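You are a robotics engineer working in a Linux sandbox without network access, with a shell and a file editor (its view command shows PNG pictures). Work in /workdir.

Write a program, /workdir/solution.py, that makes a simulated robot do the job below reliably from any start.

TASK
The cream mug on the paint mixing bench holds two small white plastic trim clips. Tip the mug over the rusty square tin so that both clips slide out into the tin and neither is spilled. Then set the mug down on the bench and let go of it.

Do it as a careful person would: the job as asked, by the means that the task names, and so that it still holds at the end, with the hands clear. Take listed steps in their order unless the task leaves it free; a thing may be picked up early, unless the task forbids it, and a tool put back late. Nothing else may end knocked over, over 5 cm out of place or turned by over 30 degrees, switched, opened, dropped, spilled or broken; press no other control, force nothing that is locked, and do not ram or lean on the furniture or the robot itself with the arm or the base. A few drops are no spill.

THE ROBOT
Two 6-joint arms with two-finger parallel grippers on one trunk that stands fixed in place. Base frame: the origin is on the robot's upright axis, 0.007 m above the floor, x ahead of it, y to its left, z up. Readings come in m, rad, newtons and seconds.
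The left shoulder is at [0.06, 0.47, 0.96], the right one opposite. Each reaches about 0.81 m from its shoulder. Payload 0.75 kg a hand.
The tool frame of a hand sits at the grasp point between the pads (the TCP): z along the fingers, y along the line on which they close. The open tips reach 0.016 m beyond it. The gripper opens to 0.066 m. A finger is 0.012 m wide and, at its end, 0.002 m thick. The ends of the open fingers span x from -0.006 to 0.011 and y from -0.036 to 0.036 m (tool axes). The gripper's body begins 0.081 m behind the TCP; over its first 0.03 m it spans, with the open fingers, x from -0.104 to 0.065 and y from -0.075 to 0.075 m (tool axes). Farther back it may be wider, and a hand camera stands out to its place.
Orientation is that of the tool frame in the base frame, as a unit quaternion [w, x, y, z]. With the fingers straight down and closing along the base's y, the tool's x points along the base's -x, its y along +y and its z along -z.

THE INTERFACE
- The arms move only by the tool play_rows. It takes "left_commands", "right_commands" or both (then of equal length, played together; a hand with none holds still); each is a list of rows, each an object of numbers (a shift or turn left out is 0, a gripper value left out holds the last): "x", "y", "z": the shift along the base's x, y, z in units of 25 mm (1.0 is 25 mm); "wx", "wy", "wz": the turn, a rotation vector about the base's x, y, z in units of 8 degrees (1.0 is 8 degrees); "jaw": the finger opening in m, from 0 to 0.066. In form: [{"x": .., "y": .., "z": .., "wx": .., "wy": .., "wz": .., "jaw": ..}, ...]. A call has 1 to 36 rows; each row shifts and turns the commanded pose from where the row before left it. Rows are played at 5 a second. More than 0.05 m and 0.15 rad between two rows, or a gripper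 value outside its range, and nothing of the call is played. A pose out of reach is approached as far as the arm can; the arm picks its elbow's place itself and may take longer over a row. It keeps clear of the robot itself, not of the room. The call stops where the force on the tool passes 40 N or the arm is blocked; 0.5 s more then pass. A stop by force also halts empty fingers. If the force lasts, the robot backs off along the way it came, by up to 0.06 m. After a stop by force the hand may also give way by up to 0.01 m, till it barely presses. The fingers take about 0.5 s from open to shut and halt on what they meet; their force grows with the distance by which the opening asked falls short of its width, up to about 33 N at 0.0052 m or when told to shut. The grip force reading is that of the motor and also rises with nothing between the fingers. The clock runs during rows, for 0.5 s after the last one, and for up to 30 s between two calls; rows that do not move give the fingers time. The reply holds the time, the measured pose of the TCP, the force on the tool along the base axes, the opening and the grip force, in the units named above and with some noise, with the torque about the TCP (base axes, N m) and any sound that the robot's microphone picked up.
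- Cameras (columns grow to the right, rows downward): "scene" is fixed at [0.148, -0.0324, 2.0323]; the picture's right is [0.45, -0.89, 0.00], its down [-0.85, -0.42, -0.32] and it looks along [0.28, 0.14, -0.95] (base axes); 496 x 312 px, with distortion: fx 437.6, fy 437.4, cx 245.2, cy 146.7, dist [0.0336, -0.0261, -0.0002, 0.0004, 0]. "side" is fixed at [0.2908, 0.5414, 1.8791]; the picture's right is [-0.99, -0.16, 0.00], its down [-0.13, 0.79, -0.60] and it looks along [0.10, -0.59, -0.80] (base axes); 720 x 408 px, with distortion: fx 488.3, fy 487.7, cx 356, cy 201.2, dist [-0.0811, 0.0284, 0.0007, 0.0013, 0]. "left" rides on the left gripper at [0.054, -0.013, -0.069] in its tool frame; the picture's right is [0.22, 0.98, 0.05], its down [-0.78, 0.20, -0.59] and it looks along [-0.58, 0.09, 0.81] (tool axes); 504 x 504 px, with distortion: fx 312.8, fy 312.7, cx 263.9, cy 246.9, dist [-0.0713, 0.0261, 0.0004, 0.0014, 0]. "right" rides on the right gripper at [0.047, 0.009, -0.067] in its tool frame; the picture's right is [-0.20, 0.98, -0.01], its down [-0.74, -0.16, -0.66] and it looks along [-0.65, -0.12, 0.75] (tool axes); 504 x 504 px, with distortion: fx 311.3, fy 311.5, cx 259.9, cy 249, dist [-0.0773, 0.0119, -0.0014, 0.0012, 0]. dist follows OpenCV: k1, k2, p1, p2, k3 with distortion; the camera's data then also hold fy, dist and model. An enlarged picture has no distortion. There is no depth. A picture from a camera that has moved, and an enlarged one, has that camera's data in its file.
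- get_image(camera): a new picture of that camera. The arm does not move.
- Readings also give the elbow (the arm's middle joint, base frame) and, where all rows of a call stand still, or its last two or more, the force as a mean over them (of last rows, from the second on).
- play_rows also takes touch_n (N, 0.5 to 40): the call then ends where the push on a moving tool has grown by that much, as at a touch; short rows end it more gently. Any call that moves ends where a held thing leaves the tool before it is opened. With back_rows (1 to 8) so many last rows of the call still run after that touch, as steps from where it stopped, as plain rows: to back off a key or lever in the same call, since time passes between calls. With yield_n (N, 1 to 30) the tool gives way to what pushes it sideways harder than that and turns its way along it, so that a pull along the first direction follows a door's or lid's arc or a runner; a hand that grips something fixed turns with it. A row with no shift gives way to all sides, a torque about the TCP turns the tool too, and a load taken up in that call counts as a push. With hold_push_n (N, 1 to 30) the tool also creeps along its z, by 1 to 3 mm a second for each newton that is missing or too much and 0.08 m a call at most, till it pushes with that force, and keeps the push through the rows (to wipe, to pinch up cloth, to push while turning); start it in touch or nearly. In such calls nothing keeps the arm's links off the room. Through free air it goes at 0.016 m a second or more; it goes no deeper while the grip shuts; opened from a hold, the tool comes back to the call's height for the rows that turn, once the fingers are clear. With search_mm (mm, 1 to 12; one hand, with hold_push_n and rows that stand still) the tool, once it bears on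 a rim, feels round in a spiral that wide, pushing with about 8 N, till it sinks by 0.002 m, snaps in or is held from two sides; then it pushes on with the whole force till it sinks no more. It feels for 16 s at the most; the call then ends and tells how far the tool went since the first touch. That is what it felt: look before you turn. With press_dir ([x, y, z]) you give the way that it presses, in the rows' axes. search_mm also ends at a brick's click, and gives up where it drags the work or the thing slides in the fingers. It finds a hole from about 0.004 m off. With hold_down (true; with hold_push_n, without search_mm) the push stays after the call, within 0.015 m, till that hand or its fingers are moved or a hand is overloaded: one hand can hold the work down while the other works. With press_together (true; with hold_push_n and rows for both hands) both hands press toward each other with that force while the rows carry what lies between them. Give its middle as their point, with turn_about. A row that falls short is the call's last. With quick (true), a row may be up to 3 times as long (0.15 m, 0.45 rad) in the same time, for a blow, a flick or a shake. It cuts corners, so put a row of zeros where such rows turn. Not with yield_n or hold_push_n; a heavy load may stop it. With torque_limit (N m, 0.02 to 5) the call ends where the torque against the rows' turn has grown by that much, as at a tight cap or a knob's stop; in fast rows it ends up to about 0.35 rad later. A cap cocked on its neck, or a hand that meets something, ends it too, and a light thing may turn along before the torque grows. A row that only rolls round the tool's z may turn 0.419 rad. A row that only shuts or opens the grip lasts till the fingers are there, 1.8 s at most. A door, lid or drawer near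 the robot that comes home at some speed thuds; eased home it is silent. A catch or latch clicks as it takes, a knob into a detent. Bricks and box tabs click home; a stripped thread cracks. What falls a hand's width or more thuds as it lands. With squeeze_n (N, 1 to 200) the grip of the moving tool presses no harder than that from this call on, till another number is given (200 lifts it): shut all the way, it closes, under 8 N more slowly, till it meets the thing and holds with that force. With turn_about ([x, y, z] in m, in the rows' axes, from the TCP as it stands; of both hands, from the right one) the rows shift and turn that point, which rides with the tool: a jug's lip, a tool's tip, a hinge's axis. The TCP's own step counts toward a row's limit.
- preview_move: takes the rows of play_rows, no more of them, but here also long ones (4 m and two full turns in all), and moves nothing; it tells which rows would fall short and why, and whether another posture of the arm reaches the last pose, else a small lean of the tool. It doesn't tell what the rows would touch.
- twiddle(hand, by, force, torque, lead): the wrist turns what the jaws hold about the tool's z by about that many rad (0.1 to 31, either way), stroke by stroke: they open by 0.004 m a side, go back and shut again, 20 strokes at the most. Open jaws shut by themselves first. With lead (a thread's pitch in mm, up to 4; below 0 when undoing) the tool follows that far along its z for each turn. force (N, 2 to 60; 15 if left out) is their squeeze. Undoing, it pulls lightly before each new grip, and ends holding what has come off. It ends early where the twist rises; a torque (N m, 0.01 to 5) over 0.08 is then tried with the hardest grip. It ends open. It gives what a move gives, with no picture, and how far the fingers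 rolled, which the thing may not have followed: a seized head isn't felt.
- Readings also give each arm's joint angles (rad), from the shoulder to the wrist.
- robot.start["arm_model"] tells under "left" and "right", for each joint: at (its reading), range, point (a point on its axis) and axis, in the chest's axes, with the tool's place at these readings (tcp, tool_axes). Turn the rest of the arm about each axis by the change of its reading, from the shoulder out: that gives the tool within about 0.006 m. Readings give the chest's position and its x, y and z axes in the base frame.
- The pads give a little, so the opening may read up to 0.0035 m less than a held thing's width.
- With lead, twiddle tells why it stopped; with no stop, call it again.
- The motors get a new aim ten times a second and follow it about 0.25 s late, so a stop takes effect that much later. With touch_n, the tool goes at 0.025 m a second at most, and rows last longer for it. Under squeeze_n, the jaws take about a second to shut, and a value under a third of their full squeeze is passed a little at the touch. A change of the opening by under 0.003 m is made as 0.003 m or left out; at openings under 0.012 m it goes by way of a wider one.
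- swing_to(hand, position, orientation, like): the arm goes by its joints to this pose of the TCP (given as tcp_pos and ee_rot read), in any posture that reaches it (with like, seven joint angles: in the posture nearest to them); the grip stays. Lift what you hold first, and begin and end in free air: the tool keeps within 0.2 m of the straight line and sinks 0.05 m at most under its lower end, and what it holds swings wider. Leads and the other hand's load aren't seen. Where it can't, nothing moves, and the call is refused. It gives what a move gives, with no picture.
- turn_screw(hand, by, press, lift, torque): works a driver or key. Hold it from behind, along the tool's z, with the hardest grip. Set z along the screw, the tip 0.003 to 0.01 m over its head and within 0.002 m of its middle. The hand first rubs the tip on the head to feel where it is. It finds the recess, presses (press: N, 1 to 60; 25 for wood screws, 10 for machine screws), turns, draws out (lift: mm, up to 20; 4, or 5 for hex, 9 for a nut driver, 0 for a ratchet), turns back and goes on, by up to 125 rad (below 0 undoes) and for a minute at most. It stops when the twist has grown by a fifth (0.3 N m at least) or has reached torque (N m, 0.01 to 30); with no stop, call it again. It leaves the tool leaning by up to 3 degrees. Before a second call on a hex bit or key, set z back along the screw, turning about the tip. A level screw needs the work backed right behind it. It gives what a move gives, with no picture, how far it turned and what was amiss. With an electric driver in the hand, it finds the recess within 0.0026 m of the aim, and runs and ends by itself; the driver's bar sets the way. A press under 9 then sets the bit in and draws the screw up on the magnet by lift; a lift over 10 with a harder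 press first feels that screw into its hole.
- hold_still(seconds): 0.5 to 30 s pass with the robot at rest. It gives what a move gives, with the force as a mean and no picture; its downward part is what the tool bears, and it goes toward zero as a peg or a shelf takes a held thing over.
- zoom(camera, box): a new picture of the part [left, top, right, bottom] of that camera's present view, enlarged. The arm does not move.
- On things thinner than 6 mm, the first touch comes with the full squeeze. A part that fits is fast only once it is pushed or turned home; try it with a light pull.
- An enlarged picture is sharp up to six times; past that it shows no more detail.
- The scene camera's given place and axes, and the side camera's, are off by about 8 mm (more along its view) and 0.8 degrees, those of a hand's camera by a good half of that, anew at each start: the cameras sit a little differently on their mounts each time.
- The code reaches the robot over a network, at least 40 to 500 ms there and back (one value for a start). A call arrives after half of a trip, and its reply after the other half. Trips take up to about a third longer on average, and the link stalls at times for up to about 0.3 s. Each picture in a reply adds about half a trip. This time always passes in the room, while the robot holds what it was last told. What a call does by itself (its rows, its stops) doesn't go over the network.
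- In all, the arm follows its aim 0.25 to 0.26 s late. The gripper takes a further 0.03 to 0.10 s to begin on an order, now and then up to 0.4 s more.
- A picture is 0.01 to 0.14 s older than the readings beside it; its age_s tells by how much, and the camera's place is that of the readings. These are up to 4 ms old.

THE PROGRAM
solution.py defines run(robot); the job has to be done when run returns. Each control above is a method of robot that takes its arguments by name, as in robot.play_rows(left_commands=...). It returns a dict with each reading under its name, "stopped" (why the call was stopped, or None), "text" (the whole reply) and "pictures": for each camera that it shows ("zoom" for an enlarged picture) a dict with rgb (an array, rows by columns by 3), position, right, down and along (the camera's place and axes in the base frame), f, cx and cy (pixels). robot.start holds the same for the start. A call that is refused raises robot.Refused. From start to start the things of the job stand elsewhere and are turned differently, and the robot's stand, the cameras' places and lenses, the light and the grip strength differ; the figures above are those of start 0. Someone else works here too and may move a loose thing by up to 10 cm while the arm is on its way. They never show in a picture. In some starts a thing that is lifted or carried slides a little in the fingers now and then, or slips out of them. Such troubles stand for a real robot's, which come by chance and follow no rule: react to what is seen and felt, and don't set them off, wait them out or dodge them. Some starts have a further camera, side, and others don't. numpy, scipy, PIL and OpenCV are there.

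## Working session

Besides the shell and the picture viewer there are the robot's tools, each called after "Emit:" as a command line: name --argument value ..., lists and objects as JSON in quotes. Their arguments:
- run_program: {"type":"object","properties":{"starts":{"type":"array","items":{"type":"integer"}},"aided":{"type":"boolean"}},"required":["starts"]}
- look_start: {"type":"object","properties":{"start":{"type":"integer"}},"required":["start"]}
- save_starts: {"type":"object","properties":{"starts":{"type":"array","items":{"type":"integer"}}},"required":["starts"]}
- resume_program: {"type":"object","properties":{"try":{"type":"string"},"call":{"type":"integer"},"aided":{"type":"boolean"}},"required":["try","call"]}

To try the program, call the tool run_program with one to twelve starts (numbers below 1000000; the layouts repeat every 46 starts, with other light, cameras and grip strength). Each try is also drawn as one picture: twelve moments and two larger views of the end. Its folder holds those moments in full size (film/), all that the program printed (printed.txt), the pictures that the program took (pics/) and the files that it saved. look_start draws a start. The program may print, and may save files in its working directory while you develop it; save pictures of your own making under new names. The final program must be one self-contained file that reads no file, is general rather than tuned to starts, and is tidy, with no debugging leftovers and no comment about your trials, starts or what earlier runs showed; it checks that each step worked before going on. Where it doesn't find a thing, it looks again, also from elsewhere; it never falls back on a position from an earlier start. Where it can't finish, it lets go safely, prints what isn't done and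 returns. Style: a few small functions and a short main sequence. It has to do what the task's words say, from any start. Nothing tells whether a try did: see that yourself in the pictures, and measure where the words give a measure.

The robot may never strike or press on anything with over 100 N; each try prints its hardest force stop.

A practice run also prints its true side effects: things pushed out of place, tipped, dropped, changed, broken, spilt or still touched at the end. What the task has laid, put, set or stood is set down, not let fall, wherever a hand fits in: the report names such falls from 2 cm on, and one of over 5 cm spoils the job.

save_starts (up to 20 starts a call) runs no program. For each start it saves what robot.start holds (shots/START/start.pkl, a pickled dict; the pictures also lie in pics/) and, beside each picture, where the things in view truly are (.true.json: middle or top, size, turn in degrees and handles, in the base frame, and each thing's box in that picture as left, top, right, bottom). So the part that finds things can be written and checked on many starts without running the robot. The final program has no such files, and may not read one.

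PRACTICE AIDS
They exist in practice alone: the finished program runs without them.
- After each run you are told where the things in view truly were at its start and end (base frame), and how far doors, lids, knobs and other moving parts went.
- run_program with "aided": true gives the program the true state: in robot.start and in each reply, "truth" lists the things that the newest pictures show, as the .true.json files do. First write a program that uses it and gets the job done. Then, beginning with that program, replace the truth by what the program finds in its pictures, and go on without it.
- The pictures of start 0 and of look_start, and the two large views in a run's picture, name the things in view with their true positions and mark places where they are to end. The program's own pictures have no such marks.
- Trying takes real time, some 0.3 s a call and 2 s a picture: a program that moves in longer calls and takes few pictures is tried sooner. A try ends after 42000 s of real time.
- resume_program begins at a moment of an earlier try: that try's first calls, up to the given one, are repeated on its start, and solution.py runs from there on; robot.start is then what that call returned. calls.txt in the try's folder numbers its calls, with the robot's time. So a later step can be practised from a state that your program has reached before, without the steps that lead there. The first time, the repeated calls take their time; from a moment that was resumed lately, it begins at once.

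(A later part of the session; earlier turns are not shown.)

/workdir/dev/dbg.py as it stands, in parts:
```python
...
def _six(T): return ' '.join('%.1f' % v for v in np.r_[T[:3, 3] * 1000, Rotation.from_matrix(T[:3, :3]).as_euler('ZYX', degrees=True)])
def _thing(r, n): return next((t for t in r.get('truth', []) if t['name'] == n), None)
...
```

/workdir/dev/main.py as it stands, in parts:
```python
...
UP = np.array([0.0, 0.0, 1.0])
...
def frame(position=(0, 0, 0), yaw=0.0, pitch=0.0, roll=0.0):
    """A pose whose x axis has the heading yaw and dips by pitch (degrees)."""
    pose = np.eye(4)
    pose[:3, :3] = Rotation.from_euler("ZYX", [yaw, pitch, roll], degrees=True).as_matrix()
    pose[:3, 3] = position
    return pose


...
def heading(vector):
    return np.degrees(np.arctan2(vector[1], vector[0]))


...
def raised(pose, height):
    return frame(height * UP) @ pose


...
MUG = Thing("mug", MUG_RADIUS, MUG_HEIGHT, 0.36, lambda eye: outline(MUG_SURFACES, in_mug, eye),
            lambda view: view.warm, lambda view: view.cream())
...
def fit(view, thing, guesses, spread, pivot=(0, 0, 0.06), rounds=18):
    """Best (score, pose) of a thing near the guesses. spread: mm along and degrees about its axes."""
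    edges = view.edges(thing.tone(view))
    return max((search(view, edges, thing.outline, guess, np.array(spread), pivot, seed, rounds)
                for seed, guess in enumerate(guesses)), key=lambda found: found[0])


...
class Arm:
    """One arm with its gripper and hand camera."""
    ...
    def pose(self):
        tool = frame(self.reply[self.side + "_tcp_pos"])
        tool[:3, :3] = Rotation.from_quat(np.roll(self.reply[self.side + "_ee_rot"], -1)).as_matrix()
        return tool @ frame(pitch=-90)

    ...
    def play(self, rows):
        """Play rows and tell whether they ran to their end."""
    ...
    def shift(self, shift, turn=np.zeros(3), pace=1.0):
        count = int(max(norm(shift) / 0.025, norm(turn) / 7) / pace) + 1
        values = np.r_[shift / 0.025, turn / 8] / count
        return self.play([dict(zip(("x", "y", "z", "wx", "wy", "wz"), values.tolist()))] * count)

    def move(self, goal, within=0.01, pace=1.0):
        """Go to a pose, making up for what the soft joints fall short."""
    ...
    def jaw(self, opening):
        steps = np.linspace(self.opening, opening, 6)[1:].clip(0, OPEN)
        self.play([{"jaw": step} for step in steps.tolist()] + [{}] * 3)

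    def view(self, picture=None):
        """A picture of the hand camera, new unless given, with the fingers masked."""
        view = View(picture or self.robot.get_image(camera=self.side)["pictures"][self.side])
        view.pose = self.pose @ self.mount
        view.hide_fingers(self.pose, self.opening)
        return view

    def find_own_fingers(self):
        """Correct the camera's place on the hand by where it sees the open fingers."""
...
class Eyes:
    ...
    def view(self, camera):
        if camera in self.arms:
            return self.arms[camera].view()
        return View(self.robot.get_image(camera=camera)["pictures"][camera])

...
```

Emit:
run_program --starts '[14,17,18,6]' --aided true

```text
start 14: the program ran to its end; ended at 99 s after 87 calls; force stops 2, the hardest at 40 N; side effects: mug tipped; mug is still touched; picture: runs/010_start14/film.png
truly, at the start (base frame, m): mug middle [0.465, -0.142, 0.926], turned 172.0 degrees; rusty brush tin middle [0.397, 0.102, 0.941], turned 112.0 degrees; trim clip middle [0.47, -0.143, 0.894], turned -98.0 degrees; trim clip middle [0.496, -0.147, 0.894], turned -98.0 degrees; masking tape roll middle [0.404, 0.512, 0.891], turned -93.0 degrees; spray gun cup middle [0.409, 0.667, 0.936], turned -107.0 degrees; stirring stick middle [0.41, -0.324, 0.882], turned -73.0 degrees; masking tape roll middle [0.448, 0.336, 0.891], turned -110.0 degrees; mixing cup middle [0.58, -0.328, 0.933], turned -135.0 degrees; spray gun cup middle [0.548, 0.655, 0.936], turned -108.0 degrees; engine enamel tin middle [0.43, 0.811, 0.927], turned -108.0 degrees
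truly, at the end (base frame, m): mug middle [0.419, -0.112, 0.934], turned 107.0 degrees; rusty brush tin middle [0.397, 0.102, 0.941], turned 112.0 degrees; trim clip middle [0.412, -0.121, 0.889], turned -102.0 degrees; trim clip middle [0.393, -0.125, 0.889], turned -85.0 degrees; stirring stick middle [0.41, -0.324, 0.882], turned -73.0 degrees; mixing cup middle [0.58, -0.328, 0.933], turned -135.0 degrees; masking tape roll middle [0.404, 0.512, 0.891], turned -93.0 degrees; spray gun cup middle [0.409, 0.667, 0.936], turned -107.0 degrees; masking tape roll middle [0.448, 0.336, 0.891], turned -110.0 degrees; spray gun cup middle [0.548, 0.655, 0.936], turned -108.0 degrees; cup of red base coat middle [0.752, -0.032, 0.933], turned -100.0 degrees; engine enamel tin middle [0.43, 0.811, 0.927], turned -108.0 degrees; cup of thinner middle [0.8, -0.187, 0.933], turned -94.0 degrees
truly, parts that move: mixing bench right drawer slides from 0 (shut) to 336 (open) mm: 0 at the start, 0 to 0 on the way, 0 at the end; kitchen scale tare button slides from 0 (shut) to 2 (open) mm: -0 at the start, -0 to -0 on the way, -0 at the end

start 17: the program ran to its end; ended at 90 s after 90 calls; force stops 2, the hardest at 40 N; side effects: mug tipped; the hand isn't clear of mug; picture: runs/010_start17/film.png
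truly, at the start (base frame, m): mug middle [0.489, -0.12, 0.922], turned -175.0 degrees; rusty brush tin middle [0.408, 0.132, 0.937], turned 20.0 degrees; trim clip middle [0.494, -0.12, 0.89], turned -85.0 degrees; trim clip middle [0.52, -0.118, 0.89], turned -85.0 degrees; masking tape roll middle [0.387, 0.492, 0.887], turned -89.0 degrees; spray gun cup middle [0.383, 0.646, 0.932], turned -103.0 degrees; masking tape roll middle [0.41, 0.354, 0.887], turned -69.0 degrees; stirring stick middle [0.387, -0.254, 0.878], turned -81.0 degrees; spray gun cup middle [0.522, 0.643, 0.932], turned -104.0 degrees; engine enamel tin middle [0.395, 0.791, 0.923], turned -105.0 degrees; gun washer start button middle [0.622, 0.681, 0.944], slid to -0.0 (shut 0.0, open 0.004)
truly, at the end (base frame, m): mug middle [0.451, -0.117, 0.93], turned -76.0 degrees; rusty brush tin middle [0.408, 0.132, 0.937], turned 20.0 degrees; trim clip middle [0.426, -0.128, 0.885], turned -88.0 degrees; stirring stick middle [0.387, -0.254, 0.878], turned -81.0 degrees; masking tape roll middle [0.387, 0.492, 0.887], turned -89.0 degrees; spray gun cup middle [0.383, 0.646, 0.932], turned -103.0 degrees; masking tape roll middle [0.41, 0.354, 0.887], turned -69.0 degrees; mixing cup middle [0.7, -0.313, 0.929], turned -119.0 degrees; spray gun cup middle [0.522, 0.643, 0.932], turned -104.0 degrees; engine enamel tin middle [0.395, 0.791, 0.923], turned -105.0 degrees; gun washer start button middle [0.622, 0.681, 0.944], slid to -0.0 (shut 0.0, open 0.004)
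truly, parts that move: gun washer start button slides from 0 (shut) to 4 (open) mm: -0 at the start, -0 to -0 on the way, -0 at the end; kitchen scale tare button slides from 0 (shut) to 2 (open) mm: -0 at the start, -0 to -0 on the way, -0 at the end

start 18: the program ran to its end; ended at 437 s after 382 calls; force stops 0; side effects: none; picture: runs/010_start18/film.png
truly, at the start (base frame, m): mug middle [0.498, -0.169, 0.926], turned -174.0 degrees; rusty brush tin middle [0.482, 0.022, 0.941], turned 11.0 degrees; masking tape roll middle [0.369, 0.551, 0.891], turned -88.0 degrees; masking tape roll middle [0.376, 0.38, 0.891], turned -100.0 degrees; stirring stick middle [0.375, -0.299, 0.883], turned -118.0 degrees; spray gun cup middle [0.362, 0.705, 0.936], turned -102.0 degrees; spray gun cup middle [0.501, 0.705, 0.936], turned -103.0 degrees; engine enamel tin middle [0.371, 0.85, 0.928], turned -104.0 degrees
truly, at the end (base frame, m): mug middle [0.499, -0.165, 0.926], turned -175.0 degrees; rusty brush tin middle [0.482, 0.022, 0.941], turned 11.0 degrees; stirring stick middle [0.375, -0.299, 0.883], turned -118.0 degrees; mixing bench right drawer middle [0.483, -0.079, 0.739], slid to 0.0 (shut 0.0, open 0.336); mixing cup middle [0.663, -0.199, 0.934], turned -81.0 degrees; masking tape roll middle [0.369, 0.551, 0.891], turned -88.0 degrees; masking tape roll middle [0.376, 0.38, 0.891], turned -100.0 degrees; spray gun cup middle [0.362, 0.705, 0.936], turned -102.0 degrees; cup of thinner middle [0.788, -0.122, 0.934], turned -43.0 degrees; spray gun cup middle [0.501, 0.705, 0.936], turned -103.0 degrees; cup of grey primer middle [0.82, -0.315, 0.934], turned -90.0 degrees
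truly, parts that move: mixing bench right drawer slides from 0 (shut) to 336 (open) mm: 0 at the start, 0 to 0 on the way, 0 at the end

start 6: the program ran to its end; ended at 616 s after 450 calls; force stops 0; side effects: none; picture: runs/010_start6/film.png
truly, at the start (base frame, m): mug middle [0.526, -0.113, 0.929], turned 177.0 degrees; rusty brush tin middle [0.497, 0.166, 0.944], turned -88.0 degrees; trim clip middle [0.531, -0.113, 0.898], turned -93.0 degrees; trim clip middle [0.557, -0.114, 0.898], turned -93.0 degrees; masking tape roll middle [0.337, 0.495, 0.894], turned -60.0 degrees; masking tape roll middle [0.342, 0.357, 0.894], turned -96.0 degrees; stirring stick middle [0.388, -0.341, 0.886], turned -70.0 degrees; spray gun cup middle [0.316, 0.707, 0.939], turned -76.0 degrees; spray gun cup middle [0.469, 0.664, 0.939], turned -70.0 degrees; kitchen scale tare button middle [0.598, 0.356, 0.901], slid to -0.0 (shut 0.0, open 0.002); gun washer start button middle [0.54, 0.737, 0.952], slid to -0.0 (shut 0.0, open 0.004); engine enamel tin middle [0.303, 0.825, 0.931], turned -99.0 degrees; mixing bench middle drawer middle [0.397, 0.525, 0.742], slid to 0.0394 (shut 0.0, open 0.336)
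truly, at the end (base frame, m): mug middle [0.531, -0.113, 0.929], turned 174.0 degrees; rusty brush tin middle [0.497, 0.166, 0.944], turned -88.0 degrees; trim clip middle [0.561, -0.094, 0.898], turned -77.0 degrees; trim clip middle [0.541, -0.092, 0.898], turned -161.0 degrees; mixing bench right drawer middle [0.439, -0.097, 0.742], slid to 0.0446 (shut 0.0, open 0.336); stirring stick middle [0.388, -0.341, 0.886], turned -70.0 degrees; masking tape roll middle [0.337, 0.495, 0.894], turned -60.0 degrees; mixing cup middle [0.692, -0.246, 0.937], turned -136.0 degrees; masking tape roll middle [0.342, 0.357, 0.894], turned -96.0 degrees; spray gun cup middle [0.316, 0.707, 0.939], turned -76.0 degrees; cup of thinner middle [0.77, -0.15, 0.937], turned -28.0 degrees; spray gun cup middle [0.469, 0.664, 0.939], turned -70.0 degrees; cup of red base coat middle [0.8, 0.087, 0.937], turned -130.0 degrees; kitchen scale tare button middle [0.598, 0.356, 0.901], slid to -0.0 (shut 0.0, open 0.002); gun washer start button middle [0.54, 0.737, 0.952], slid to -0.0 (shut 0.0, open 0.004); engine enamel tin middle [0.303, 0.825, 0.931], turned -99.0 degrees
truly, parts that move: kitchen scale tare button slides from 0 (shut) to 2 (open) mm: -0 at the start, -0 to -0 on the way, -0 at the end; gun washer start button slides from 0 (shut) to 4 (open) mm: -0 at the start, -0 to -0 on the way, -0 at the end; mixing bench middle drawer slides from 0 (shut) to 336 (open) mm: 39.4 at the start, 39.4 to 39.4 on the way, 39.4 at the end; mixing bench right drawer slides from 0 (shut) to 336 (open) mm: 44.6 at the start, 44.6 to 44.6 on the way, 44.6 at the end
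```

```bash
cd /workdir; for d in runs/010_*; do echo $d; cut -d: -f2 $d/res.txt; done
```

```text
runs/010_start14
 at -49.5 3.5 63.8 11.0 24.9 1.9 | up 0 w9.0 -50 4 64 11 25 2 | roll 0 w9.0 -50 4 64 11 25 2 F 33.3
lost
runs/010_start17
 at -52.5 4.9 66.7 15.3 24.6 1.2 | up 0 w13.8 -52 5 67 15 25 1 | roll 0 w13.7 -52 5 67 15 25 1 F 28.2
lost
runs/010_start18
 at -51.8 0.5 65.9 0.1 30.3 -0.3 | up 1 w8.9 -53 -1 69 -0 31 -0 | roll 1 w9.0 -52 -1 68 0 30 -1 F 21.0
 at -50.5 0.7 66.4 0.2 30.2 -0.1 | up 1 w8.9 -53 -1 68 1 32 0 | roll 1 w8.9 -52 -1 68 1 31 0 F 21.5
 at -51.1 -2.6 66.4 -10.1 36.9 -0.7 | up 1 w8.9 -54 -2 67 -4 38 -3 | roll 1 w8.9 -53 -2 67 -6 37 -4 F 21.4
 at -52.0 5.0 62.4 15.0 30.1 -0.2 | up 1 w9.0 -56 -0 65 5 28 2 | roll 1 w9.0 -54 -3 65 -6 22 -3 F 21.0
 at -51.6 3.9 62.9 10.9 34.0 1.4 | up 1 w8.5 -54 0 64 5 30 2 | roll 1 w8.5 -53 -2 65 -1 27 -1 F 21.0
 at -50.7 0.6 62.6 -0.0 36.1 0.3 | up 1 w8.3 -52 -1 64 1 36 0 | roll 1 w8.3 -52 -1 63 1 36 -0 F 20.8
 at -50.5 -0.3 63.0 0.0 30.4 -0.1 | up 1 w8.4 -53 -1 64 1 30 0 | roll 1 w8.4 -53 -1 64 1 30 -0 F 21.4
 at -53.4 -3.6 66.3 -14.6 36.4 0.3 | up 1 w9.3 -55 -2 69 -6 38 -4 | roll 1 w9.3 -55 -2 68 -6 37 -4 F 21.2
 at -53.2 4.3 63.0 14.5 26.2 -0.0 | up 1 w9.2 -57 0 66 6 26 2 | roll 1 w9.3 -54 -3 67 -8 17 -4 F 21.3
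runs/010_start6
 at -52.6 -4.3 63.6 -14.1 25.5 2.3 | up 1 w8.9 -57 -1 63 -3 23 -1 | roll 1 w8.9 -56 1 63 -5 23 -1 F 33.2
 at -51.4 -4.8 63.1 -15.3 36.6 -1.3 | up 1 w8.5 -54 -1 64 -3 33 -2 | roll 1 w8.5 -53 1 64 -6 32 -2 F 33.4
 at -52.7 -4.6 62.6 -15.3 26.7 -1.4 | up 1 w9.2 -57 -1 64 -5 23 -2 | roll 1 w9.2 -57 2 64 -7 23 -2 F 33.0
 at -51.8 5.2 63.8 15.4 25.7 0.7 | up 1 w8.9 -56 0 63 3 24 1 | roll 1 w8.7 -55 0 64 -5 21 -1 F 33.0
 at -50.6 0.4 65.8 -0.7 36.3 -0.4 | up 1 w8.5 -52 -0 67 1 38 1 | roll 1 w8.5 -50 -0 67 -0 38 -1 F 33.0
 at -50.9 0.2 66.8 -0.6 30.9 -1.3 | up 1 w8.9 -53 -0 68 -1 30 -0 | roll 1 w8.9 -52 -0 68 -1 30 -1 F 33.2
 at -51.5 -3.7 63.2 -10.7 30.5 -1.9 | up 1 w8.9 -55 -1 65 -6 30 -3 | roll 1 w8.9 -54 1 66 -8 30 -3 F 32.6
 at -48.9 -4.2 63.5 -10.6 36.4 -1.2 | up 1 w8.5 -53 -1 66 -6 37 -3 | roll 1 w8.5 -52 1 65 -8 36 -3 F 33.0
 at -50.2 -4.9 68.7 -14.9 36.3 0.3 | up 1 w9.0 -53 -1 69 -2 28 -1 | roll 1 w9.0 -52 2 69 -4 28 -2 F 32.9
```

```bash
cd /workdir; for s in 14 17; do echo == $s; grep -B1 -A22 -m1 " jaw " runs/010_start$s/log.txt | cut -c1-150;  done
```

```text
== 14
38.9 r run 1 423.3 -115.5 943.9 6.9 22.3 -3.6 w 66.0/0 F 5 st 0.631 ([0.467, -0.142, 0.926], 173.0, 0) 
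41.5 r jaw 8 423.7 -116.8 943.2 6.8 22.3 -3.5 w 8.8/33 F 4 st 0.630 ([0.474, -0.139, 0.926], 177.0, 1) 
42.6 r run 2 423.9 -117.7 943.5 6.4 22.1 -4.4 w 8.8/33 F 14 st 0.630 ([0.474, -0.14, 0.926], 177.0, 1) 
43.8 r run 2 423.1 -119.7 954.3 6.0 21.7 -5.0 w 8.8/33 F 13 st 0.630 ([0.473, -0.142, 0.937], 177.0, 2) 
44.9 r run 2 424.1 -119.9 971.7 6.0 20.6 -4.4 w 8.8/33 F 13 st 0.634 ([0.475, -0.142, 0.954], 177.0, 2) 
46.0 r run 2 425.0 -118.6 991.2 6.2 19.4 -4.0 w 8.8/33 F 12 st 0.640 ([0.476, -0.14, 0.974], 177.0, 3) 
47.2 r run 2 425.6 -116.8 1010.3 6.0 17.9 -3.5 w 13.4/1 F 11 st 0.649 ([0.421, -0.138, 0.966], -5.0, 93) 
48.3 r run 2 426.4 -115.9 1029.4 6.2 16.5 -3.1 w 9.0/33 F 12 st 0.656 ([0.433, -0.137, 0.983], 168.0, 82) 
49.5 r run 2 426.0 -114.8 1047.5 6.3 15.4 -2.5 w 9.0/34 F 12 st 0.664 ([0.433, -0.135, 1.001], 174.0, 81) 
50.6 r run 2 426.9 -114.9 1066.1 6.1 13.9 -2.0 w 9.0/33 F 11 st 0.672 ([0.435, -0.134, 1.019], 178.0, 80) 
51.8 r run 2 424.9 -116.4 1092.4 6.8 12.1 -0.3 w 9.0/33 F 11 st 0.678 ([0.434, -0.134, 1.044], -173.0, 78) 
  fit 17 holds_firmly mug 0.10 481.6 -129.5 1031.7 -12.2 -5.8 4.1 | off -7.2 -6.6 -8.2 -8.8 7.0 1.7
55.3 r run 11 422.0 -114.5 1096.6 8.8 14.4 -73.5 w 9.0/33 F 11 st 0.680 ([0.442, -0.171, 1.077], 117.0, 95) 
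  fit 18 holds_firmly mug 0.11 500.3 -121.9 1074.5 42.7 4.0 -72.8 | off 13.6 13.2 12.9 11.3 -10.2 -2.9
58.9 r run 11 423.0 -121.9 1109.4 4.5 11.8 -0.5 w 8.8/32 F 15 st 0.690 ([0.433, -0.135, 1.061], -158.0, 77) 
60.1 r run 2 424.1 -116.3 1097.8 4.4 11.8 0.5 w 8.8/33 F 4 st 0.690 ([0.434, -0.129, 1.05], -156.0, 77) 
62.8 r run 10 422.1 -115.8 981.0 7.1 21.1 -3.1 w 8.8/33 F 6 st 0.638 ([0.426, -0.133, 0.937], -147.0, 86) 
64.0 r run 2 425.6 -115.8 979.6 7.2 20.4 -2.8 w 8.8/33 F 9 st 0.638 ([0.428, -0.133, 0.936], -132.0, 88) 
64.9 r run 1 426.6 -115.6 978.6 7.1 19.9 -2.5 w 8.8/33 F 15 st 0.638 ([0.428, -0.133, 0.935], -125.0, 88) 
65.8 r run 1 426.6 -116.1 978.5 7.0 19.3 -2.0 w 8.8/33 F 19 st 0.637 ([0.428, -0.133, 0.935], -121.0, 88) 
66.8 r run 1 425.5 -116.9 978.8 7.0 18.7 -1.7 w 8.8/33 F 22 st 0.633 ([0.427, -0.134, 0.936], -124.0, 88) 
68.1 r run 3 423.1 -116.4 974.7 6.5 21.6 -4.3 w 8.4/32 F 16 st 0.639 ([0.425, -0.133, 0.935], -108.0, 89) 
goal 423.3 -115.5 943.9 6.9 22.3 -3.6
69.1 r run 1 423.0 -116.2 974.7 6.6 21.7 -4.4 w 8.0/33 F 20 st 0.640 ([0.425, -0.132, 0.935], -108.0, 89) 
== 17
35.4 r run 1 459.7 -115.1 944.2 20.5 21.9 -3.9 w 66.0/0 F 10 st 0.615 ([0.493, -0.118, 0.922], -174.0, 0) 
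38.5 r jaw 8 459.2 -115.0 943.2 20.3 22.0 -3.6 w 9.1/28 F 12 st 0.615 ([0.493, -0.109, 0.922], -164.0, 1) 
39.5 r run 2 459.2 -114.8 943.5 20.2 22.3 -4.3 w 9.1/28 F 11 st 0.616 ([0.493, -0.108, 0.923], -164.0, 2) 
40.5 r run 2 458.6 -117.0 954.7 19.7 22.1 -4.5 w 9.1/28 F 14 st 0.617 ([0.493, -0.11, 0.934], -164.0, 2) 
41.4 r run 2 458.7 -116.0 972.3 20.0 21.0 -4.1 w 9.1/28 F 13 st 0.620 ([0.493, -0.109, 0.952], -164.0, 2) 
42.4 r run 2 459.9 -114.1 992.1 20.0 19.7 -3.4 w 9.1/28 F 12 st 0.628 ([0.495, -0.107, 0.973], -164.0, 3) 
43.4 r run 2 460.6 -112.9 1010.1 20.0 18.6 -3.2 w 9.1/28 F 12 st 0.635 ([0.496, -0.105, 0.992], -164.0, 4) 
44.5 r run 2 462.2 -112.3 1029.4 20.1 17.3 -2.4 w 9.1/28 F 13 st 0.643 ([0.498, -0.104, 1.012], -165.0, 5) 
45.4 r run 2 462.4 -110.8 1047.6 20.2 15.9 -2.4 w 14.0/28 F 12 st 0.651 ([0.436, -0.122, 0.992], 23.0, 102) 
46.4 r run 2 462.8 -110.6 1066.3 20.1 14.6 -1.9 w 13.8/28 F 11 st 0.659 ([0.456, -0.11, 1.0], -152.0, 74) 
47.4 r run 2 459.5 -113.7 1093.2 20.6 12.0 0.0 w 13.8/29 F 11 st 0.660 ([0.455, -0.11, 1.027], -147.0, 72) 
  fit 17 holds_firmly mug 0.25 484.2 -108.4 999.9 19.5 21.8 -1.4 | off -48.1 4.1 -29.8 14.3 34.4 -0.4
50.5 r run 11 459.2 -113.1 1093.8 23.4 14.6 -73.3 w 13.7/28 F 12 st 0.663 ([0.487, -0.162, 1.064], 143.0, 92) 
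51.6 r run 2 459.8 -116.6 1106.9 20.8 10.8 -74.3 w 13.7/28 F 11 st 0.663 ([0.488, -0.166, 1.079], 142.0, 89) 
52.6 r run 2 457.8 -117.9 1103.3 20.7 9.6 -73.5 w 13.7/28 F 4 st 0.653 ([0.486, -0.168, 1.074], 142.0, 88) 
53.4 r run 1 458.8 -115.5 1094.8 20.9 9.6 -73.5 w 13.7/28 F 4 st 0.650 ([0.487, -0.165, 1.065], 142.0, 88) 
  fit 18 holds_firmly mug 0.28 532.7 -172.5 1067.5 17.7 8.8 -75.8 | off -38.6 5.8 -29.5 13.6 27.4 -1.4
56.5 r run 11 457.3 -117.1 1089.1 18.9 13.1 -2.0 w 13.7/28 F 14 st 0.660 ([0.453, -0.115, 1.022], -152.0, 72) 
59.1 r run 10 461.6 -112.3 1002.6 21.0 18.7 -2.0 w 13.8/29 F 14 st 0.631 ([0.449, -0.114, 0.936], -144.0, 80) 
60.7 r run 5 463.5 -115.5 991.2 21.1 17.0 -1.3 w 13.8/28 F 23 st 0.618 ([0.444, -0.119, 0.931], -87.0, 89) 
62.0 r run 4 460.7 -117.4 974.5 20.0 20.9 -3.8 w 8.9/28 F 25 st 0.621 ([0.444, -0.119, 0.931], -85.0, 89) 
goal 459.7 -115.1 944.2 20.5 21.9 -3.9
62.8 r run 1 460.6 -117.1 974.5 20.2 20.9 -3.6 w 8.6/28 F 29 st 0.621 ([0.444, -0.119, 0.931], -85.0, 89) 
63.6 r run 1 460.2 -115.0 974.7 20.6 20.8 -3.6 w 8.6/28 F 33 st 0.622 ([0.444, -0.118, 0.931], -88.0, 89) 
```

```bash
cd /workdir; cat > dev/exp4.py <<'EOF'

def run(robot):
    a=Arm(robot,'right'); out=open('res.txt','w')
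    def truth():
        m=_thing(a.reply,'mug') or _thing(robot.get_image(camera='scene'),'mug'); return m
    for n in range(10):
        m=truth()
        if m['tilt']>5: print('tipped',file=out); return
        mug=frame((*m['centre'][:2],m['foot_top_z'][0]),m['yaw']+180)@frame((0.019,0,0))
        def G(z): return mug@frame((0,-0.037,z),pitch=80)
        a.move(mug@frame((-0.08,-0.02,0.17),pitch=75),0.01)
        if n==0: a.find_own_fingers()
        mug=fit(a.view(),MUG,[mug]*3,(15,15,8,3,3,5))[1]
        a.move(G(0.14),0.004); a.move(G(0.075),0.004,0.5); a.jaw(0)
        z0=a.pose[2,3]; line=''
        for d in [0.03*UP]*5+[np.array([0,s*0.04,0]) for s in (1,1,-1,-1)]+[0*UP]*3+[-0.03*UP]*4:
            a.shift(d,pace=0.5); m=truth()
            line+=' %d:%d/%d/%.0f/%.0f'%((a.pose[2,3]-z0)*1000,(a.pose[2,3]-m['centre'][2])*1000,m['tilt'],a.opening*1000,a.reply['right_gripper_force'])
            if a.reply['stopped']: line+=' STOP '+a.reply['stopped'][30:70]; break
        print(line,file=out,flush=True)
        if not a.reply['stopped']:
            for i in range(20):
                if truth()['foot_top_z'][0]<_thing(robot.start,'mug')['foot_top_z'][0]+0.002: break
                a.shift(-0.005*UP)
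        a.jaw(0.066); a.shift(0.08*UP)
EOF
cat dev/main.py dev/exp4.py dev/dbg.py > solution.py; python3 -m py_compile solution.py
```

```text
(no output)
```

Emit:
run_program --starts '[14,17]' --aided true

```text
start 14: the program ran to its end; ended at 335 s after 233 calls; force stops 0; side effects: none; picture: runs/011_start14/film.png
truly, at the start (base frame, m): mug middle [0.465, -0.142, 0.926], turned 172.0 degrees; rusty brush tin middle [0.397, 0.102, 0.941], turned 112.0 degrees; trim clip middle [0.47, -0.143, 0.894], turned -98.0 degrees; trim clip middle [0.496, -0.147, 0.894], turned -98.0 degrees; masking tape roll middle [0.404, 0.512, 0.891], turned -93.0 degrees; spray gun cup middle [0.409, 0.667, 0.936], turned -107.0 degrees; stirring stick middle [0.41, -0.324, 0.882], turned -73.0 degrees; masking tape roll middle [0.448, 0.336, 0.891], turned -110.0 degrees; mixing cup middle [0.58, -0.328, 0.933], turned -135.0 degrees; spray gun cup middle [0.548, 0.655, 0.936], turned -108.0 degrees; engine enamel tin middle [0.43, 0.811, 0.927], turned -108.0 degrees
truly, at the end (base frame, m): mug middle [0.492, -0.267, 0.926], turned 158.0 degrees; rusty brush tin middle [0.397, 0.102, 0.941], turned 112.0 degrees; trim clip middle [0.512, -0.262, 0.892], turned 164.0 degrees; trim clip middle [0.529, -0.279, 0.894], turned -90.0 degrees; mixing cup middle [0.58, -0.328, 0.933], turned -135.0 degrees; stirring stick middle [0.41, -0.324, 0.882], turned -73.0 degrees; masking tape roll middle [0.404, 0.512, 0.891], turned -93.0 degrees; cup of grey primer middle [0.784, -0.387, 0.933], turned -94.0 degrees; spray gun cup middle [0.409, 0.667, 0.936], turned -107.0 degrees; masking tape roll middle [0.448, 0.336, 0.891], turned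 -110.0 degrees; cup of thinner middle [0.8, -0.187, 0.933], turned -94.0 degrees; spray gun cup middle [0.548, 0.655, 0.936], turned -108.0 degrees; cup of red base coat middle [0.752, -0.032, 0.933], turned -100.0 degrees; engine enamel tin middle [0.43, 0.811, 0.927], turned -108.0 degrees
truly, parts that move: mixing bench right drawer slides from 0 (shut) to 336 (open) mm: 0 at the start, 0 to 0 on the way, 0 at the end

start 17: the program ran to its end; ended at 249 s after 200 calls; force stops 0; side effects: mug tipped; picture: runs/011_start17/film.png
truly, at the start (base frame, m): mug middle [0.489, -0.12, 0.922], turned -175.0 degrees; rusty brush tin middle [0.408, 0.132, 0.937], turned 20.0 degrees; trim clip middle [0.494, -0.12, 0.89], turned -85.0 degrees; trim clip middle [0.52, -0.118, 0.89], turned -85.0 degrees; masking tape roll middle [0.387, 0.492, 0.887], turned -89.0 degrees; spray gun cup middle [0.383, 0.646, 0.932], turned -103.0 degrees; masking tape roll middle [0.41, 0.354, 0.887], turned -69.0 degrees; stirring stick middle [0.387, -0.254, 0.878], turned -81.0 degrees; spray gun cup middle [0.522, 0.643, 0.932], turned -104.0 degrees; engine enamel tin middle [0.395, 0.791, 0.923], turned -105.0 degrees; gun washer start button middle [0.622, 0.681, 0.944], slid to -0.0 (shut 0.0, open 0.004)
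truly, at the end (base frame, m): mug middle [0.466, -0.168, 0.905], turned -146.0 degrees; rusty brush tin middle [0.408, 0.132, 0.937], turned 20.0 degrees; trim clip middle [0.488, -0.181, 0.889], turned -57.0 degrees; trim clip middle [0.391, -0.05, 0.881], turned 67.0 degrees; stirring stick middle [0.387, -0.254, 0.878], turned -81.0 degrees; mixing cup middle [0.7, -0.313, 0.929], turned -119.0 degrees; masking tape roll middle [0.387, 0.492, 0.887], turned -89.0 degrees; spray gun cup middle [0.383, 0.646, 0.932], turned -103.0 degrees; masking tape roll middle [0.41, 0.354, 0.887], turned -69.0 degrees; cup of thinner middle [0.825, -0.182, 0.929], turned -91.0 degrees; spray gun cup middle [0.522, 0.643, 0.932], turned -104.0 degrees; cup of grey primer middle [0.821, -0.382, 0.929], turned -91.0 degrees; engine enamel tin middle [0.395, 0.791, 0.923], turned -105.0 degrees; gun washer start button middle [0.622, 0.681, 0.944], slid to -0.0 (shut 0.0, open 0.004)
truly, parts that move: gun washer start button slides from 0 (shut) to 4 (open) mm: -0 at the start, -0 to -0 on the way, -0 at the end
```

```bash
cd /workdir; for d in runs/011_*; do echo $d; cat $d/res.txt; done
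```

```text
runs/011_start14
 18:34/2/4/33 48:34/2/4/34 83:34/1/4/33 112:34/1/4/33 143:34/1/4/33 141:34/2/4/32 136:29/1/4/33 123:35/3/4/33 127:41/3/4/32 127:41/3/4/33 127:41/3/4/33 127:41/3/4/33 96:40/3/4/33 67:41/3/4/33 38:41/3/4/33 11:40/3/4/33
 18:35/2/4/34 42:36/3/4/33 75:35/2/4/33 114:35/1/4/33 143:35/1/4/33 142:35/2/4/33 140:38/2/4/33 127:36/3/4/33 126:35/3/4/33 126:35/3/4/32 126:35/3/4/33 126:35/3/4/33 95:36/3/4/33 66:37/3/4/33 37:36/3/4/33 12:36/3/4/33
 17:35/2/4/34 45:36/2/4/33 75:36/2/4/33 114:36/1/4/33 144:36/1/4/33 144:36/2/4/34 140:39/2/4/33 126:36/2/4/33 127:36/2/4/33 127:36/2/4/33 127:36/2/4/33 127:36/2/4/33 98:36/2/4/33 67:36/2/4/34 38:36/2/4/32 12:36/2/4/33
 16:48/5/4/33 42:48/5/4/33 74:48/5/4/33 111:48/5/4/33 141:48/5/4/33 141:48/5/4/33 141:48/3/4/33 126:47/4/4/33 127:47/4/4/33 126:47/4/4/33 126:47/4/4/32 126:47/4/4/33 96:47/4/4/33 67:46/3/4/34 37:47/3/4/33 12:46/3/4/33
 16:37/2/4/34 42:37/2/4/33 73:40/2/4/32 113:39/2/4/33 142:40/2/4/33 141:40/2/4/33 139:41/3/4/33 125:41/3/4/33 126:41/3/4/33 126:40/3/4/33 126:40/3/4/33 126:40/3/4/33 96:40/3/4/33 67:40/3/4/33 37:41/3/4/33 10:40/2/4/34
 18:40/2/4/32 43:52/17/9/4 80:118/0/0/24 STOP  the held thing left the tool; the comma
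 17:36/2/4/32 41:39/3/4/33 70:40/3/4/33 105:39/2/4/33 143:39/3/4/33 143:40/3/4/33 142:40/3/4/34 126:40/3/4/33 128:39/3/4/33 127:40/3/4/33 127:40/3/4/33 127:40/3/4/33 98:40/3/4/33 68:45/3/4/33 40:45/3/4/33 15:45/3/4/33
 17:41/2/4/33 44:40/3/4/33 79:41/2/4/33 118:40/2/4/33 149:40/1/4/33 148:41/2/4/33 145:44/3/4/33 131:41/3/4/33 132:41/3/4/33 132:41/3/4/32 132:41/3/4/33 132:41/3/4/33 103:42/3/4/32 73:41/3/4/33 43:41/3/4/33 16:42/3/4/33
 18:39/2/4/33 43:39/2/4/33 77:115/0/0/26 STOP  the held thing left the tool; the comma
 17:33/1/4/33 42:41/2/4/33 72:41/2/4/34 106:41/2/4/33 145:41/2/4/33 145:40/2/4/33 145:41/2/4/33 129:41/3/4/33 131:41/2/4/33 131:41/2/4/33 131:41/2/4/33 131:41/2/4/33 101:41/2/4/33 71:41/2/4/33 41:40/2/4/33 18:41/2/4/33
runs/011_start17
 29:36/0/4/28 67:36/1/4/28 97:36/1/4/28 107:36/1/4/28 110:36/1/4/28 109:35/1/4/28 110:35/1/4/28 89:36/1/4/28 91:37/1/4/27 91:37/1/4/28 91:37/1/4/28 91:37/1/4/28 61:37/1/4/28 32:36/1/4/28 5:36/1/4/28 0:36/0/4/28
 15:30/1/4/28 43:30/2/4/28 73:30/2/4/28 113:31/1/4/28 144:30/1/4/28 143:30/1/4/28 141:29/1/4/28 122:30/3/4/28 124:33/2/4/28 123:33/2/4/28 123:33/2/4/28 123:33/2/4/28 93:38/3/4/28 64:38/3/4/28 37:39/3/4/29 10:38/3/4/28
 17:26/2/4/28 42:26/2/4/28 71:26/2/4/28 107:25/2/4/28 145:28/2/4/29 144:28/2/4/28 143:28/2/4/28 124:30/4/4/28 127:30/4/4/28 126:30/4/4/28 126:30/4/4/28 126:30/4/4/28 97:30/4/4/28 67:30/4/4/28 40:30/4/4/28 15:30/4/4/28
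 18:30/1/4/28 47:30/1/4/28 79:31/1/4/28 117:30/1/4/28 152:30/2/4/28 151:31/2/4/28 149:31/2/4/28 128:31/0/4/28 132:31/0/4/28 131:31/0/4/28 131:31/0/4/28 131:31/0/4/28 102:31/0/4/28 72:31/0/4/28 42:31/0/4/28 16:31/1/4/28
 18:34/8/7/3 41:36/1/4/28 71:36/1/4/28 109:42/4/4/28 147:42/5/4/28 147:41/4/4/28 146:42/4/4/28 128:41/4/4/28 128:42/3/4/29 128:42/3/4/28 128:42/3/4/28 128:42/3/4/28 99:41/3/4/28 69:41/3/4/28 42:46/4/4/28 24:47/4/4/28
 16:24/2/4/28 42:24/2/4/28 72:24/2/4/28 105:24/2/4/28 146:24/2/4/28 146:24/2/4/28 146:25/2/4/28 126:28/4/4/28 128:28/4/4/28 128:28/4/4/28 128:28/4/4/28 128:28/4/4/28 97:28/4/4/29 70:28/4/4/28 40:30/5/4/28 17:38/6/4/28
 16:42/2/7/0 39:42/2/4/28 72:42/2/4/28 107:42/2/4/28 143:43/2/4/28 143:43/2/4/28 143:42/2/4/28 123:42/3/4/28 125:42/2/4/28 125:42/2/4/28 125:42/2/4/28 125:42/2/4/28 96:42/2/4/28 65:42/2/4/28 36:42/2/4/28 14:42/1/4/28
 14:31/2/4/28 40:65/13/8/1 72:62/5/4/29 108:62/5/4/28 142:61/5/4/28 142:62/5/4/28 147:195/89/0/22 STOP  the held thing left the tool; the comma
tipped
```

```bash
cd /workdir; cp dev/main.py dev/main_v2.py; cat > dev/exp5.py <<'EOF'

def run(robot):
    a=Arm(robot,'right'); out=open('res.txt','w')
    def truth(): return _thing(a.reply,'mug') or _thing(robot.get_image(camera='side'),'mug') or dict(tilt=-1)
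    m=truth(); rng=np.random.default_rng(int(a.pose[0,3]*1e6)+SEED)
    for n in range(6):
        m=truth()
        if m['tilt']>5: print('tipped',file=out); return
        mug=frame((*m['centre'][:2],m['foot_top_z'][0]),m['yaw']+180)@frame((0.019,0,0))
        yaw=heading(mug[:3,3]-a.shoulder)-30; P=rng.choice([55,60,65]); D=rng.choice([10,16,22])
        c,s=np.cos(np.radians(P)),np.sin(np.radians(P)); tA=16.7*c+7.6*s; tB=16.7*c-2.3*s-(D+16.7*s+2.3*c)/np.tan(np.radians(P-19.6))
        rad=(np.sqrt(34.4**2-(tA-tB)**2/4)+39)/2; t0=-(tA+tB)/2
        def G(up): return mug@frame(yaw=yaw-heading(mug[:3,0]))@frame((t0/1000,rad/1000,0.095-D/1000+up),pitch=P,roll=180)
        if n==0:
            a.move(G(0.13)@frame(roll=90),0.03)
        a.move(G(0.1),0.01)
        if n==0: a.find_own_fingers()
        mug=fit(a.view(),MUG,[mug]*4,(15,15,8,3,3,5))[1]
        a.move(G(0.055),0.003); a.jaw(0.045)
        mug=fit(a.view(),MUG,[mug]*3,(4,4,4,2,2,3))[1]
        a.move(G(0),0.002,0.5); a.held=inv(a.pose)@mug; a.jaw(0); g=a.pose; h0=a.held
        line=f'P{P} D{D} chord {tA-tB:.0f} w{a.opening*1000:.1f} F{a.reply["right_gripper_force"]:.0f}'
        def chk(tag):
            nonlocal line
            sc,mm=fit(a.view(),MUG,[a.pose@a.held]*3,(4,4,4,7,7,7),(0,0,0.08)); a.held=inv(a.pose)@mm; u=a.held[:3,2]
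            line+=' | %s %.2f D%.0f al%.0f side%.0f w%.0f T%d'%(tag,sc,95-inv(a.held)[2,3]*1000,np.degrees(np.arctan2(-u[2],-u[0])),np.degrees(np.arcsin(u[1])),a.opening*1000,truth()['tilt'])
        try:
            a.move(raised(g,0.07)); chk('up')
            def H(p,r): return frame(g[:3,3]+0.15*UP,yaw,p,r)
            a.move(H(25,180),0.03); a.move(H(10,-100),0.03); line+=' T%d'%truth()['tilt']
            for p,r in ([(3,-70),(0,-58),(-3,-45),(-6,-30),(-10,-15)] if n==0 else [(-10,-15)]):
                a.move(H(p,r),0.03,0.7)
                if n==0:
                    a.play([{}]*2); t=robot.get_image(camera='right')
                    line+=' T%d:%d'%(truth()['tilt'],sum(x['name']=='trim clip' and x['centre'][2]>0.95 for x in t['truth']))
            chk('inv'); a.move(H(10,-100),0.03); a.move(H(25,180),0.03); a.move(raised(g,0.09),0.02); chk('back')
            R=mug@inv(a.held); a.move(raised(R,0.025),0.006,0.5)
            for i in range(25):
                z=a.pose[2,3]; a.shift(-0.004*UP)
                if a.pose[2,3]<R[2,3]+0.012 and z-a.pose[2,3]<0.0012 or a.pose[2,3]<R[2,3]-0.008: break
        except Trouble as e: line+=' TROUBLE %s z=%.0f roll=%s'%(e,(a.pose[2,3]-g[2,3])*1000,_six(a.pose).split()[-1])
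        print(line,file=out,flush=True)
        a.held=None; a.jaw(0.05); a.shift(0.08*UP); a.jaw(0.066)
SEED=0
EOF
cat dev/main.py dev/exp5.py dev/dbg.py > solution.py; python3 -m py_compile solution.py
```

```text
(no output)
```

Emit:
run_program --starts '[14,17,18]' --aided true

```text
start 14: the program ran to its end; ended at 79 s after 46 calls; force stops 0; side effects: mug tipped; picture: runs/012_start14/film.png
truly, at the start (base frame, m): mug middle [0.465, -0.142, 0.926], turned 172.0 degrees; rusty brush tin middle [0.397, 0.102, 0.941], turned 112.0 degrees; trim clip middle [0.47, -0.143, 0.894], turned -98.0 degrees; trim clip middle [0.496, -0.147, 0.894], turned -98.0 degrees; masking tape roll middle [0.404, 0.512, 0.891], turned -93.0 degrees; spray gun cup middle [0.409, 0.667, 0.936], turned -107.0 degrees; stirring stick middle [0.41, -0.324, 0.882], turned -73.0 degrees; masking tape roll middle [0.448, 0.336, 0.891], turned -110.0 degrees; mixing cup middle [0.58, -0.328, 0.933], turned -135.0 degrees; spray gun cup middle [0.548, 0.655, 0.936], turned -108.0 degrees; engine enamel tin middle [0.43, 0.811, 0.927], turned -108.0 degrees
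truly, at the end (base frame, m): mug middle [0.492, -0.116, 0.909], turned -129.0 degrees; rusty brush tin middle [0.397, 0.102, 0.941], turned 112.0 degrees; trim clip middle [0.539, 0.127, 0.887], turned 120.0 degrees; trim clip middle [0.296, -0.214, 0.887], turned -26.0 degrees; mixing cup middle [0.58, -0.328, 0.933], turned -135.0 degrees; cup of red base coat middle [0.752, -0.032, 0.933], turned -100.0 degrees; stirring stick middle [0.41, -0.324, 0.882], turned -73.0 degrees; masking tape roll middle [0.404, 0.512, 0.891], turned -93.0 degrees; cup of thinner middle [0.8, -0.187, 0.933], turned -94.0 degrees; spray gun cup middle [0.409, 0.667, 0.936], turned -107.0 degrees; masking tape roll middle [0.448, 0.336, 0.891], turned -110.0 degrees; spray gun cup middle [0.548, 0.655, 0.936], turned -108.0 degrees; kitchen scale tare button middle [0.696, 0.227, 0.897], slid to -0.0 (shut 0.0, open 0.002); engine enamel tin middle [0.43, 0.811, 0.927], turned -108.0 degrees
truly, parts that move: mixing bench right drawer slides from 0 (shut) to 336 (open) mm: 0 at the start, 0 to 0 on the way, 0 at the end; kitchen scale tare button slides from 0 (shut) to 2 (open) mm: -0 at the start, -0 to -0 on the way, -0 at the end

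start 17: the program crashed; ended at 111 s after 89 calls; force stops 0; side effects: trim clip on the floor; picture: runs/012_start17/film.png
truly, at the start (base frame, m): mug middle [0.489, -0.12, 0.922], turned -175.0 degrees; rusty brush tin middle [0.408, 0.132, 0.937], turned 20.0 degrees; trim clip middle [0.494, -0.12, 0.89], turned -85.0 degrees; trim clip middle [0.52, -0.118, 0.89], turned -85.0 degrees; masking tape roll middle [0.387, 0.492, 0.887], turned -89.0 degrees; spray gun cup middle [0.383, 0.646, 0.932], turned -103.0 degrees; masking tape roll middle [0.41, 0.354, 0.887], turned -69.0 degrees; stirring stick middle [0.387, -0.254, 0.878], turned -81.0 degrees; spray gun cup middle [0.522, 0.643, 0.932], turned -104.0 degrees; engine enamel tin middle [0.395, 0.791, 0.923], turned -105.0 degrees; gun washer start button middle [0.622, 0.681, 0.944], slid to -0.0 (shut 0.0, open 0.004)
truly, at the end (base frame, m): mug middle [0.574, -0.046, 0.922], turned -146.0 degrees; rusty brush tin middle [0.408, 0.132, 0.937], turned 20.0 degrees; trim clip middle [0.59, -0.086, 0.881], turned -112.0 degrees; masking tape roll middle [0.387, 0.492, 0.887], turned -89.0 degrees; spray gun cup middle [0.383, 0.646, 0.932], turned -103.0 degrees; masking tape roll middle [0.41, 0.354, 0.887], turned -69.0 degrees; stirring stick middle [0.387, -0.254, 0.878], turned -81.0 degrees; mixing cup middle [0.7, -0.313, 0.929], turned -119.0 degrees; cup of red base coat middle [0.818, 0.023, 0.929], turned -82.0 degrees; spray gun cup middle [0.522, 0.643, 0.932], turned -104.0 degrees; kitchen scale tare button middle [0.696, 0.225, 0.893], slid to -0.0 (shut 0.0, open 0.002); engine enamel tin middle [0.395, 0.791, 0.923], turned -105.0 degrees; gun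 washer start button middle [0.622, 0.681, 0.944], slid to -0.0 (shut 0.0, open 0.004)
truly, parts that move: gun washer start button slides from 0 (shut) to 4 (open) mm: -0 at the start, -0 to -0 on the way, -0 at the end; kitchen scale tare button slides from 0 (shut) to 2 (open) mm: -0 at the start, -0 to -0 on the way, -0 at the end
Traceback (most recent call last):
  File "solution.py", line 642, in run
    try: _run(robot)
         ~~~~^^^^^^^
  File "solution.py", line 585, in run
    a.move(G(0.1),0.01)
    ~~~~~~^^^^^^^^^^^^^
  File "solution.py", line 410, in move
    raise Trouble(f"the {self.side} hand did not get to its goal")
<run_path>.Trouble: the right hand did not get to its goal

start 18: the program ran to its end; ended at 68 s after 54 calls; force stops 0; side effects: mug tipped; trim clip on the floor; picture: runs/012_start18/film.png
truly, at the start (base frame, m): mug middle [0.498, -0.169, 0.926], turned -174.0 degrees; rusty brush tin middle [0.482, 0.022, 0.941], turned 11.0 degrees; masking tape roll middle [0.369, 0.551, 0.891], turned -88.0 degrees; masking tape roll middle [0.376, 0.38, 0.891], turned -100.0 degrees; stirring stick middle [0.375, -0.299, 0.883], turned -118.0 degrees; spray gun cup middle [0.362, 0.705, 0.936], turned -102.0 degrees; spray gun cup middle [0.501, 0.705, 0.936], turned -103.0 degrees; engine enamel tin middle [0.371, 0.85, 0.928], turned -104.0 degrees
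truly, at the end (base frame, m): mug middle [0.536, -0.156, 0.924], turned -146.0 degrees; rusty brush tin middle [0.482, 0.022, 0.941], turned 11.0 degrees; mixing cup middle [0.663, -0.199, 0.934], turned -81.0 degrees; stirring stick middle [0.375, -0.299, 0.883], turned -118.0 degrees; masking tape roll middle [0.369, 0.551, 0.891], turned -88.0 degrees; masking tape roll middle [0.376, 0.38, 0.891], turned -100.0 degrees; mixing bench right drawer middle [0.483, -0.079, 0.739], slid to 0.0 (shut 0.0, open 0.336); cup of thinner middle [0.788, -0.122, 0.934], turned -43.0 degrees; spray gun cup middle [0.362, 0.705, 0.936], turned -102.0 degrees; cup of grey primer middle [0.82, -0.315, 0.934], turned -90.0 degrees; cup of red base coat middle [0.806, 0.096, 0.934], turned -140.0 degrees; spray gun cup middle [0.501, 0.705, 0.936], turned -103.0 degrees; engine enamel tin middle [0.371, 0.85, 0.928], turned -104.0 degrees
truly, parts that move: mixing bench right drawer slides from 0 (shut) to 336 (open) mm: 0 at the start, 0 to 0 on the way, 0 at the end
```

```bash
cd /workdir; for d in runs/012_*; do echo $d; cat $d/res.txt; done; python3 dev/ov.py view/a.png 3 012_start18:1,2,3,4,5,8
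```

```text
runs/012_start14
P60 D10 chord 39 w8.4 F33 TROUBLE the mug slipped out of the fingers z=47 roll=171.4
P60 D22 chord 53 w8.4 F34 | up 0.49 D25 al34 side7 w7 T8 T77 | inv 0.22 D24 al48 side12 w7 T114 | back 0.29 D24 al51 side7 w6 T18
tipped
runs/012_start17
P60 D10 chord 39 w7.7 F27 | up 0.30 D13 al26 side12 w6 T11 T69 T88:2 T94:2 T102:1 T108:1 T117:0 | inv 0.28 D10 al43 side7 w5 T117 | back 0.42 D5 al41 side5 w5 T16
P55 D10 chord 43 w7.2 F20 | up 0.09 D5 al33 side-4 w6 T7 T70 | inv 0.23 D6 al35 side-8 w5 T109 TROUBLE the mug slipped out of the fingers z=98 roll=179.2
runs/012_start18
P55 D22 chord 60 w17.8 F19 | up 0.36 D15 al47 side-3 w7 T18 T77 T86:2 T92:2 T99:1 T107:1 T114:0 | inv 0.39 D14 al54 side-11 w7 T114 | back 0.40 D3 al65 side-16 w6 T28
tippedTraceback (most recent call last):
  File "/workdir/dev/ov.py", line 25, in <module>
    v,d=load(run,int(i)); ims.append(draw(v,{'mug':MUG,'tin':TIN}.get(d['thing']),d['found'],f"{run}:{i} {d['who']} {d['score']:.2f}",size=min(600,1600//n)))
        ~~~~^^^^^^^^^^^^
  File "/workdir/dev/ov.py", line 8, in load
    d=_c[run][i]; pic=dict(d['pic']); pic['rgb']=cv2.imdecode(pic['rgb'],1)
      ~~~~~~~^^^
IndexError: list index out of range
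```

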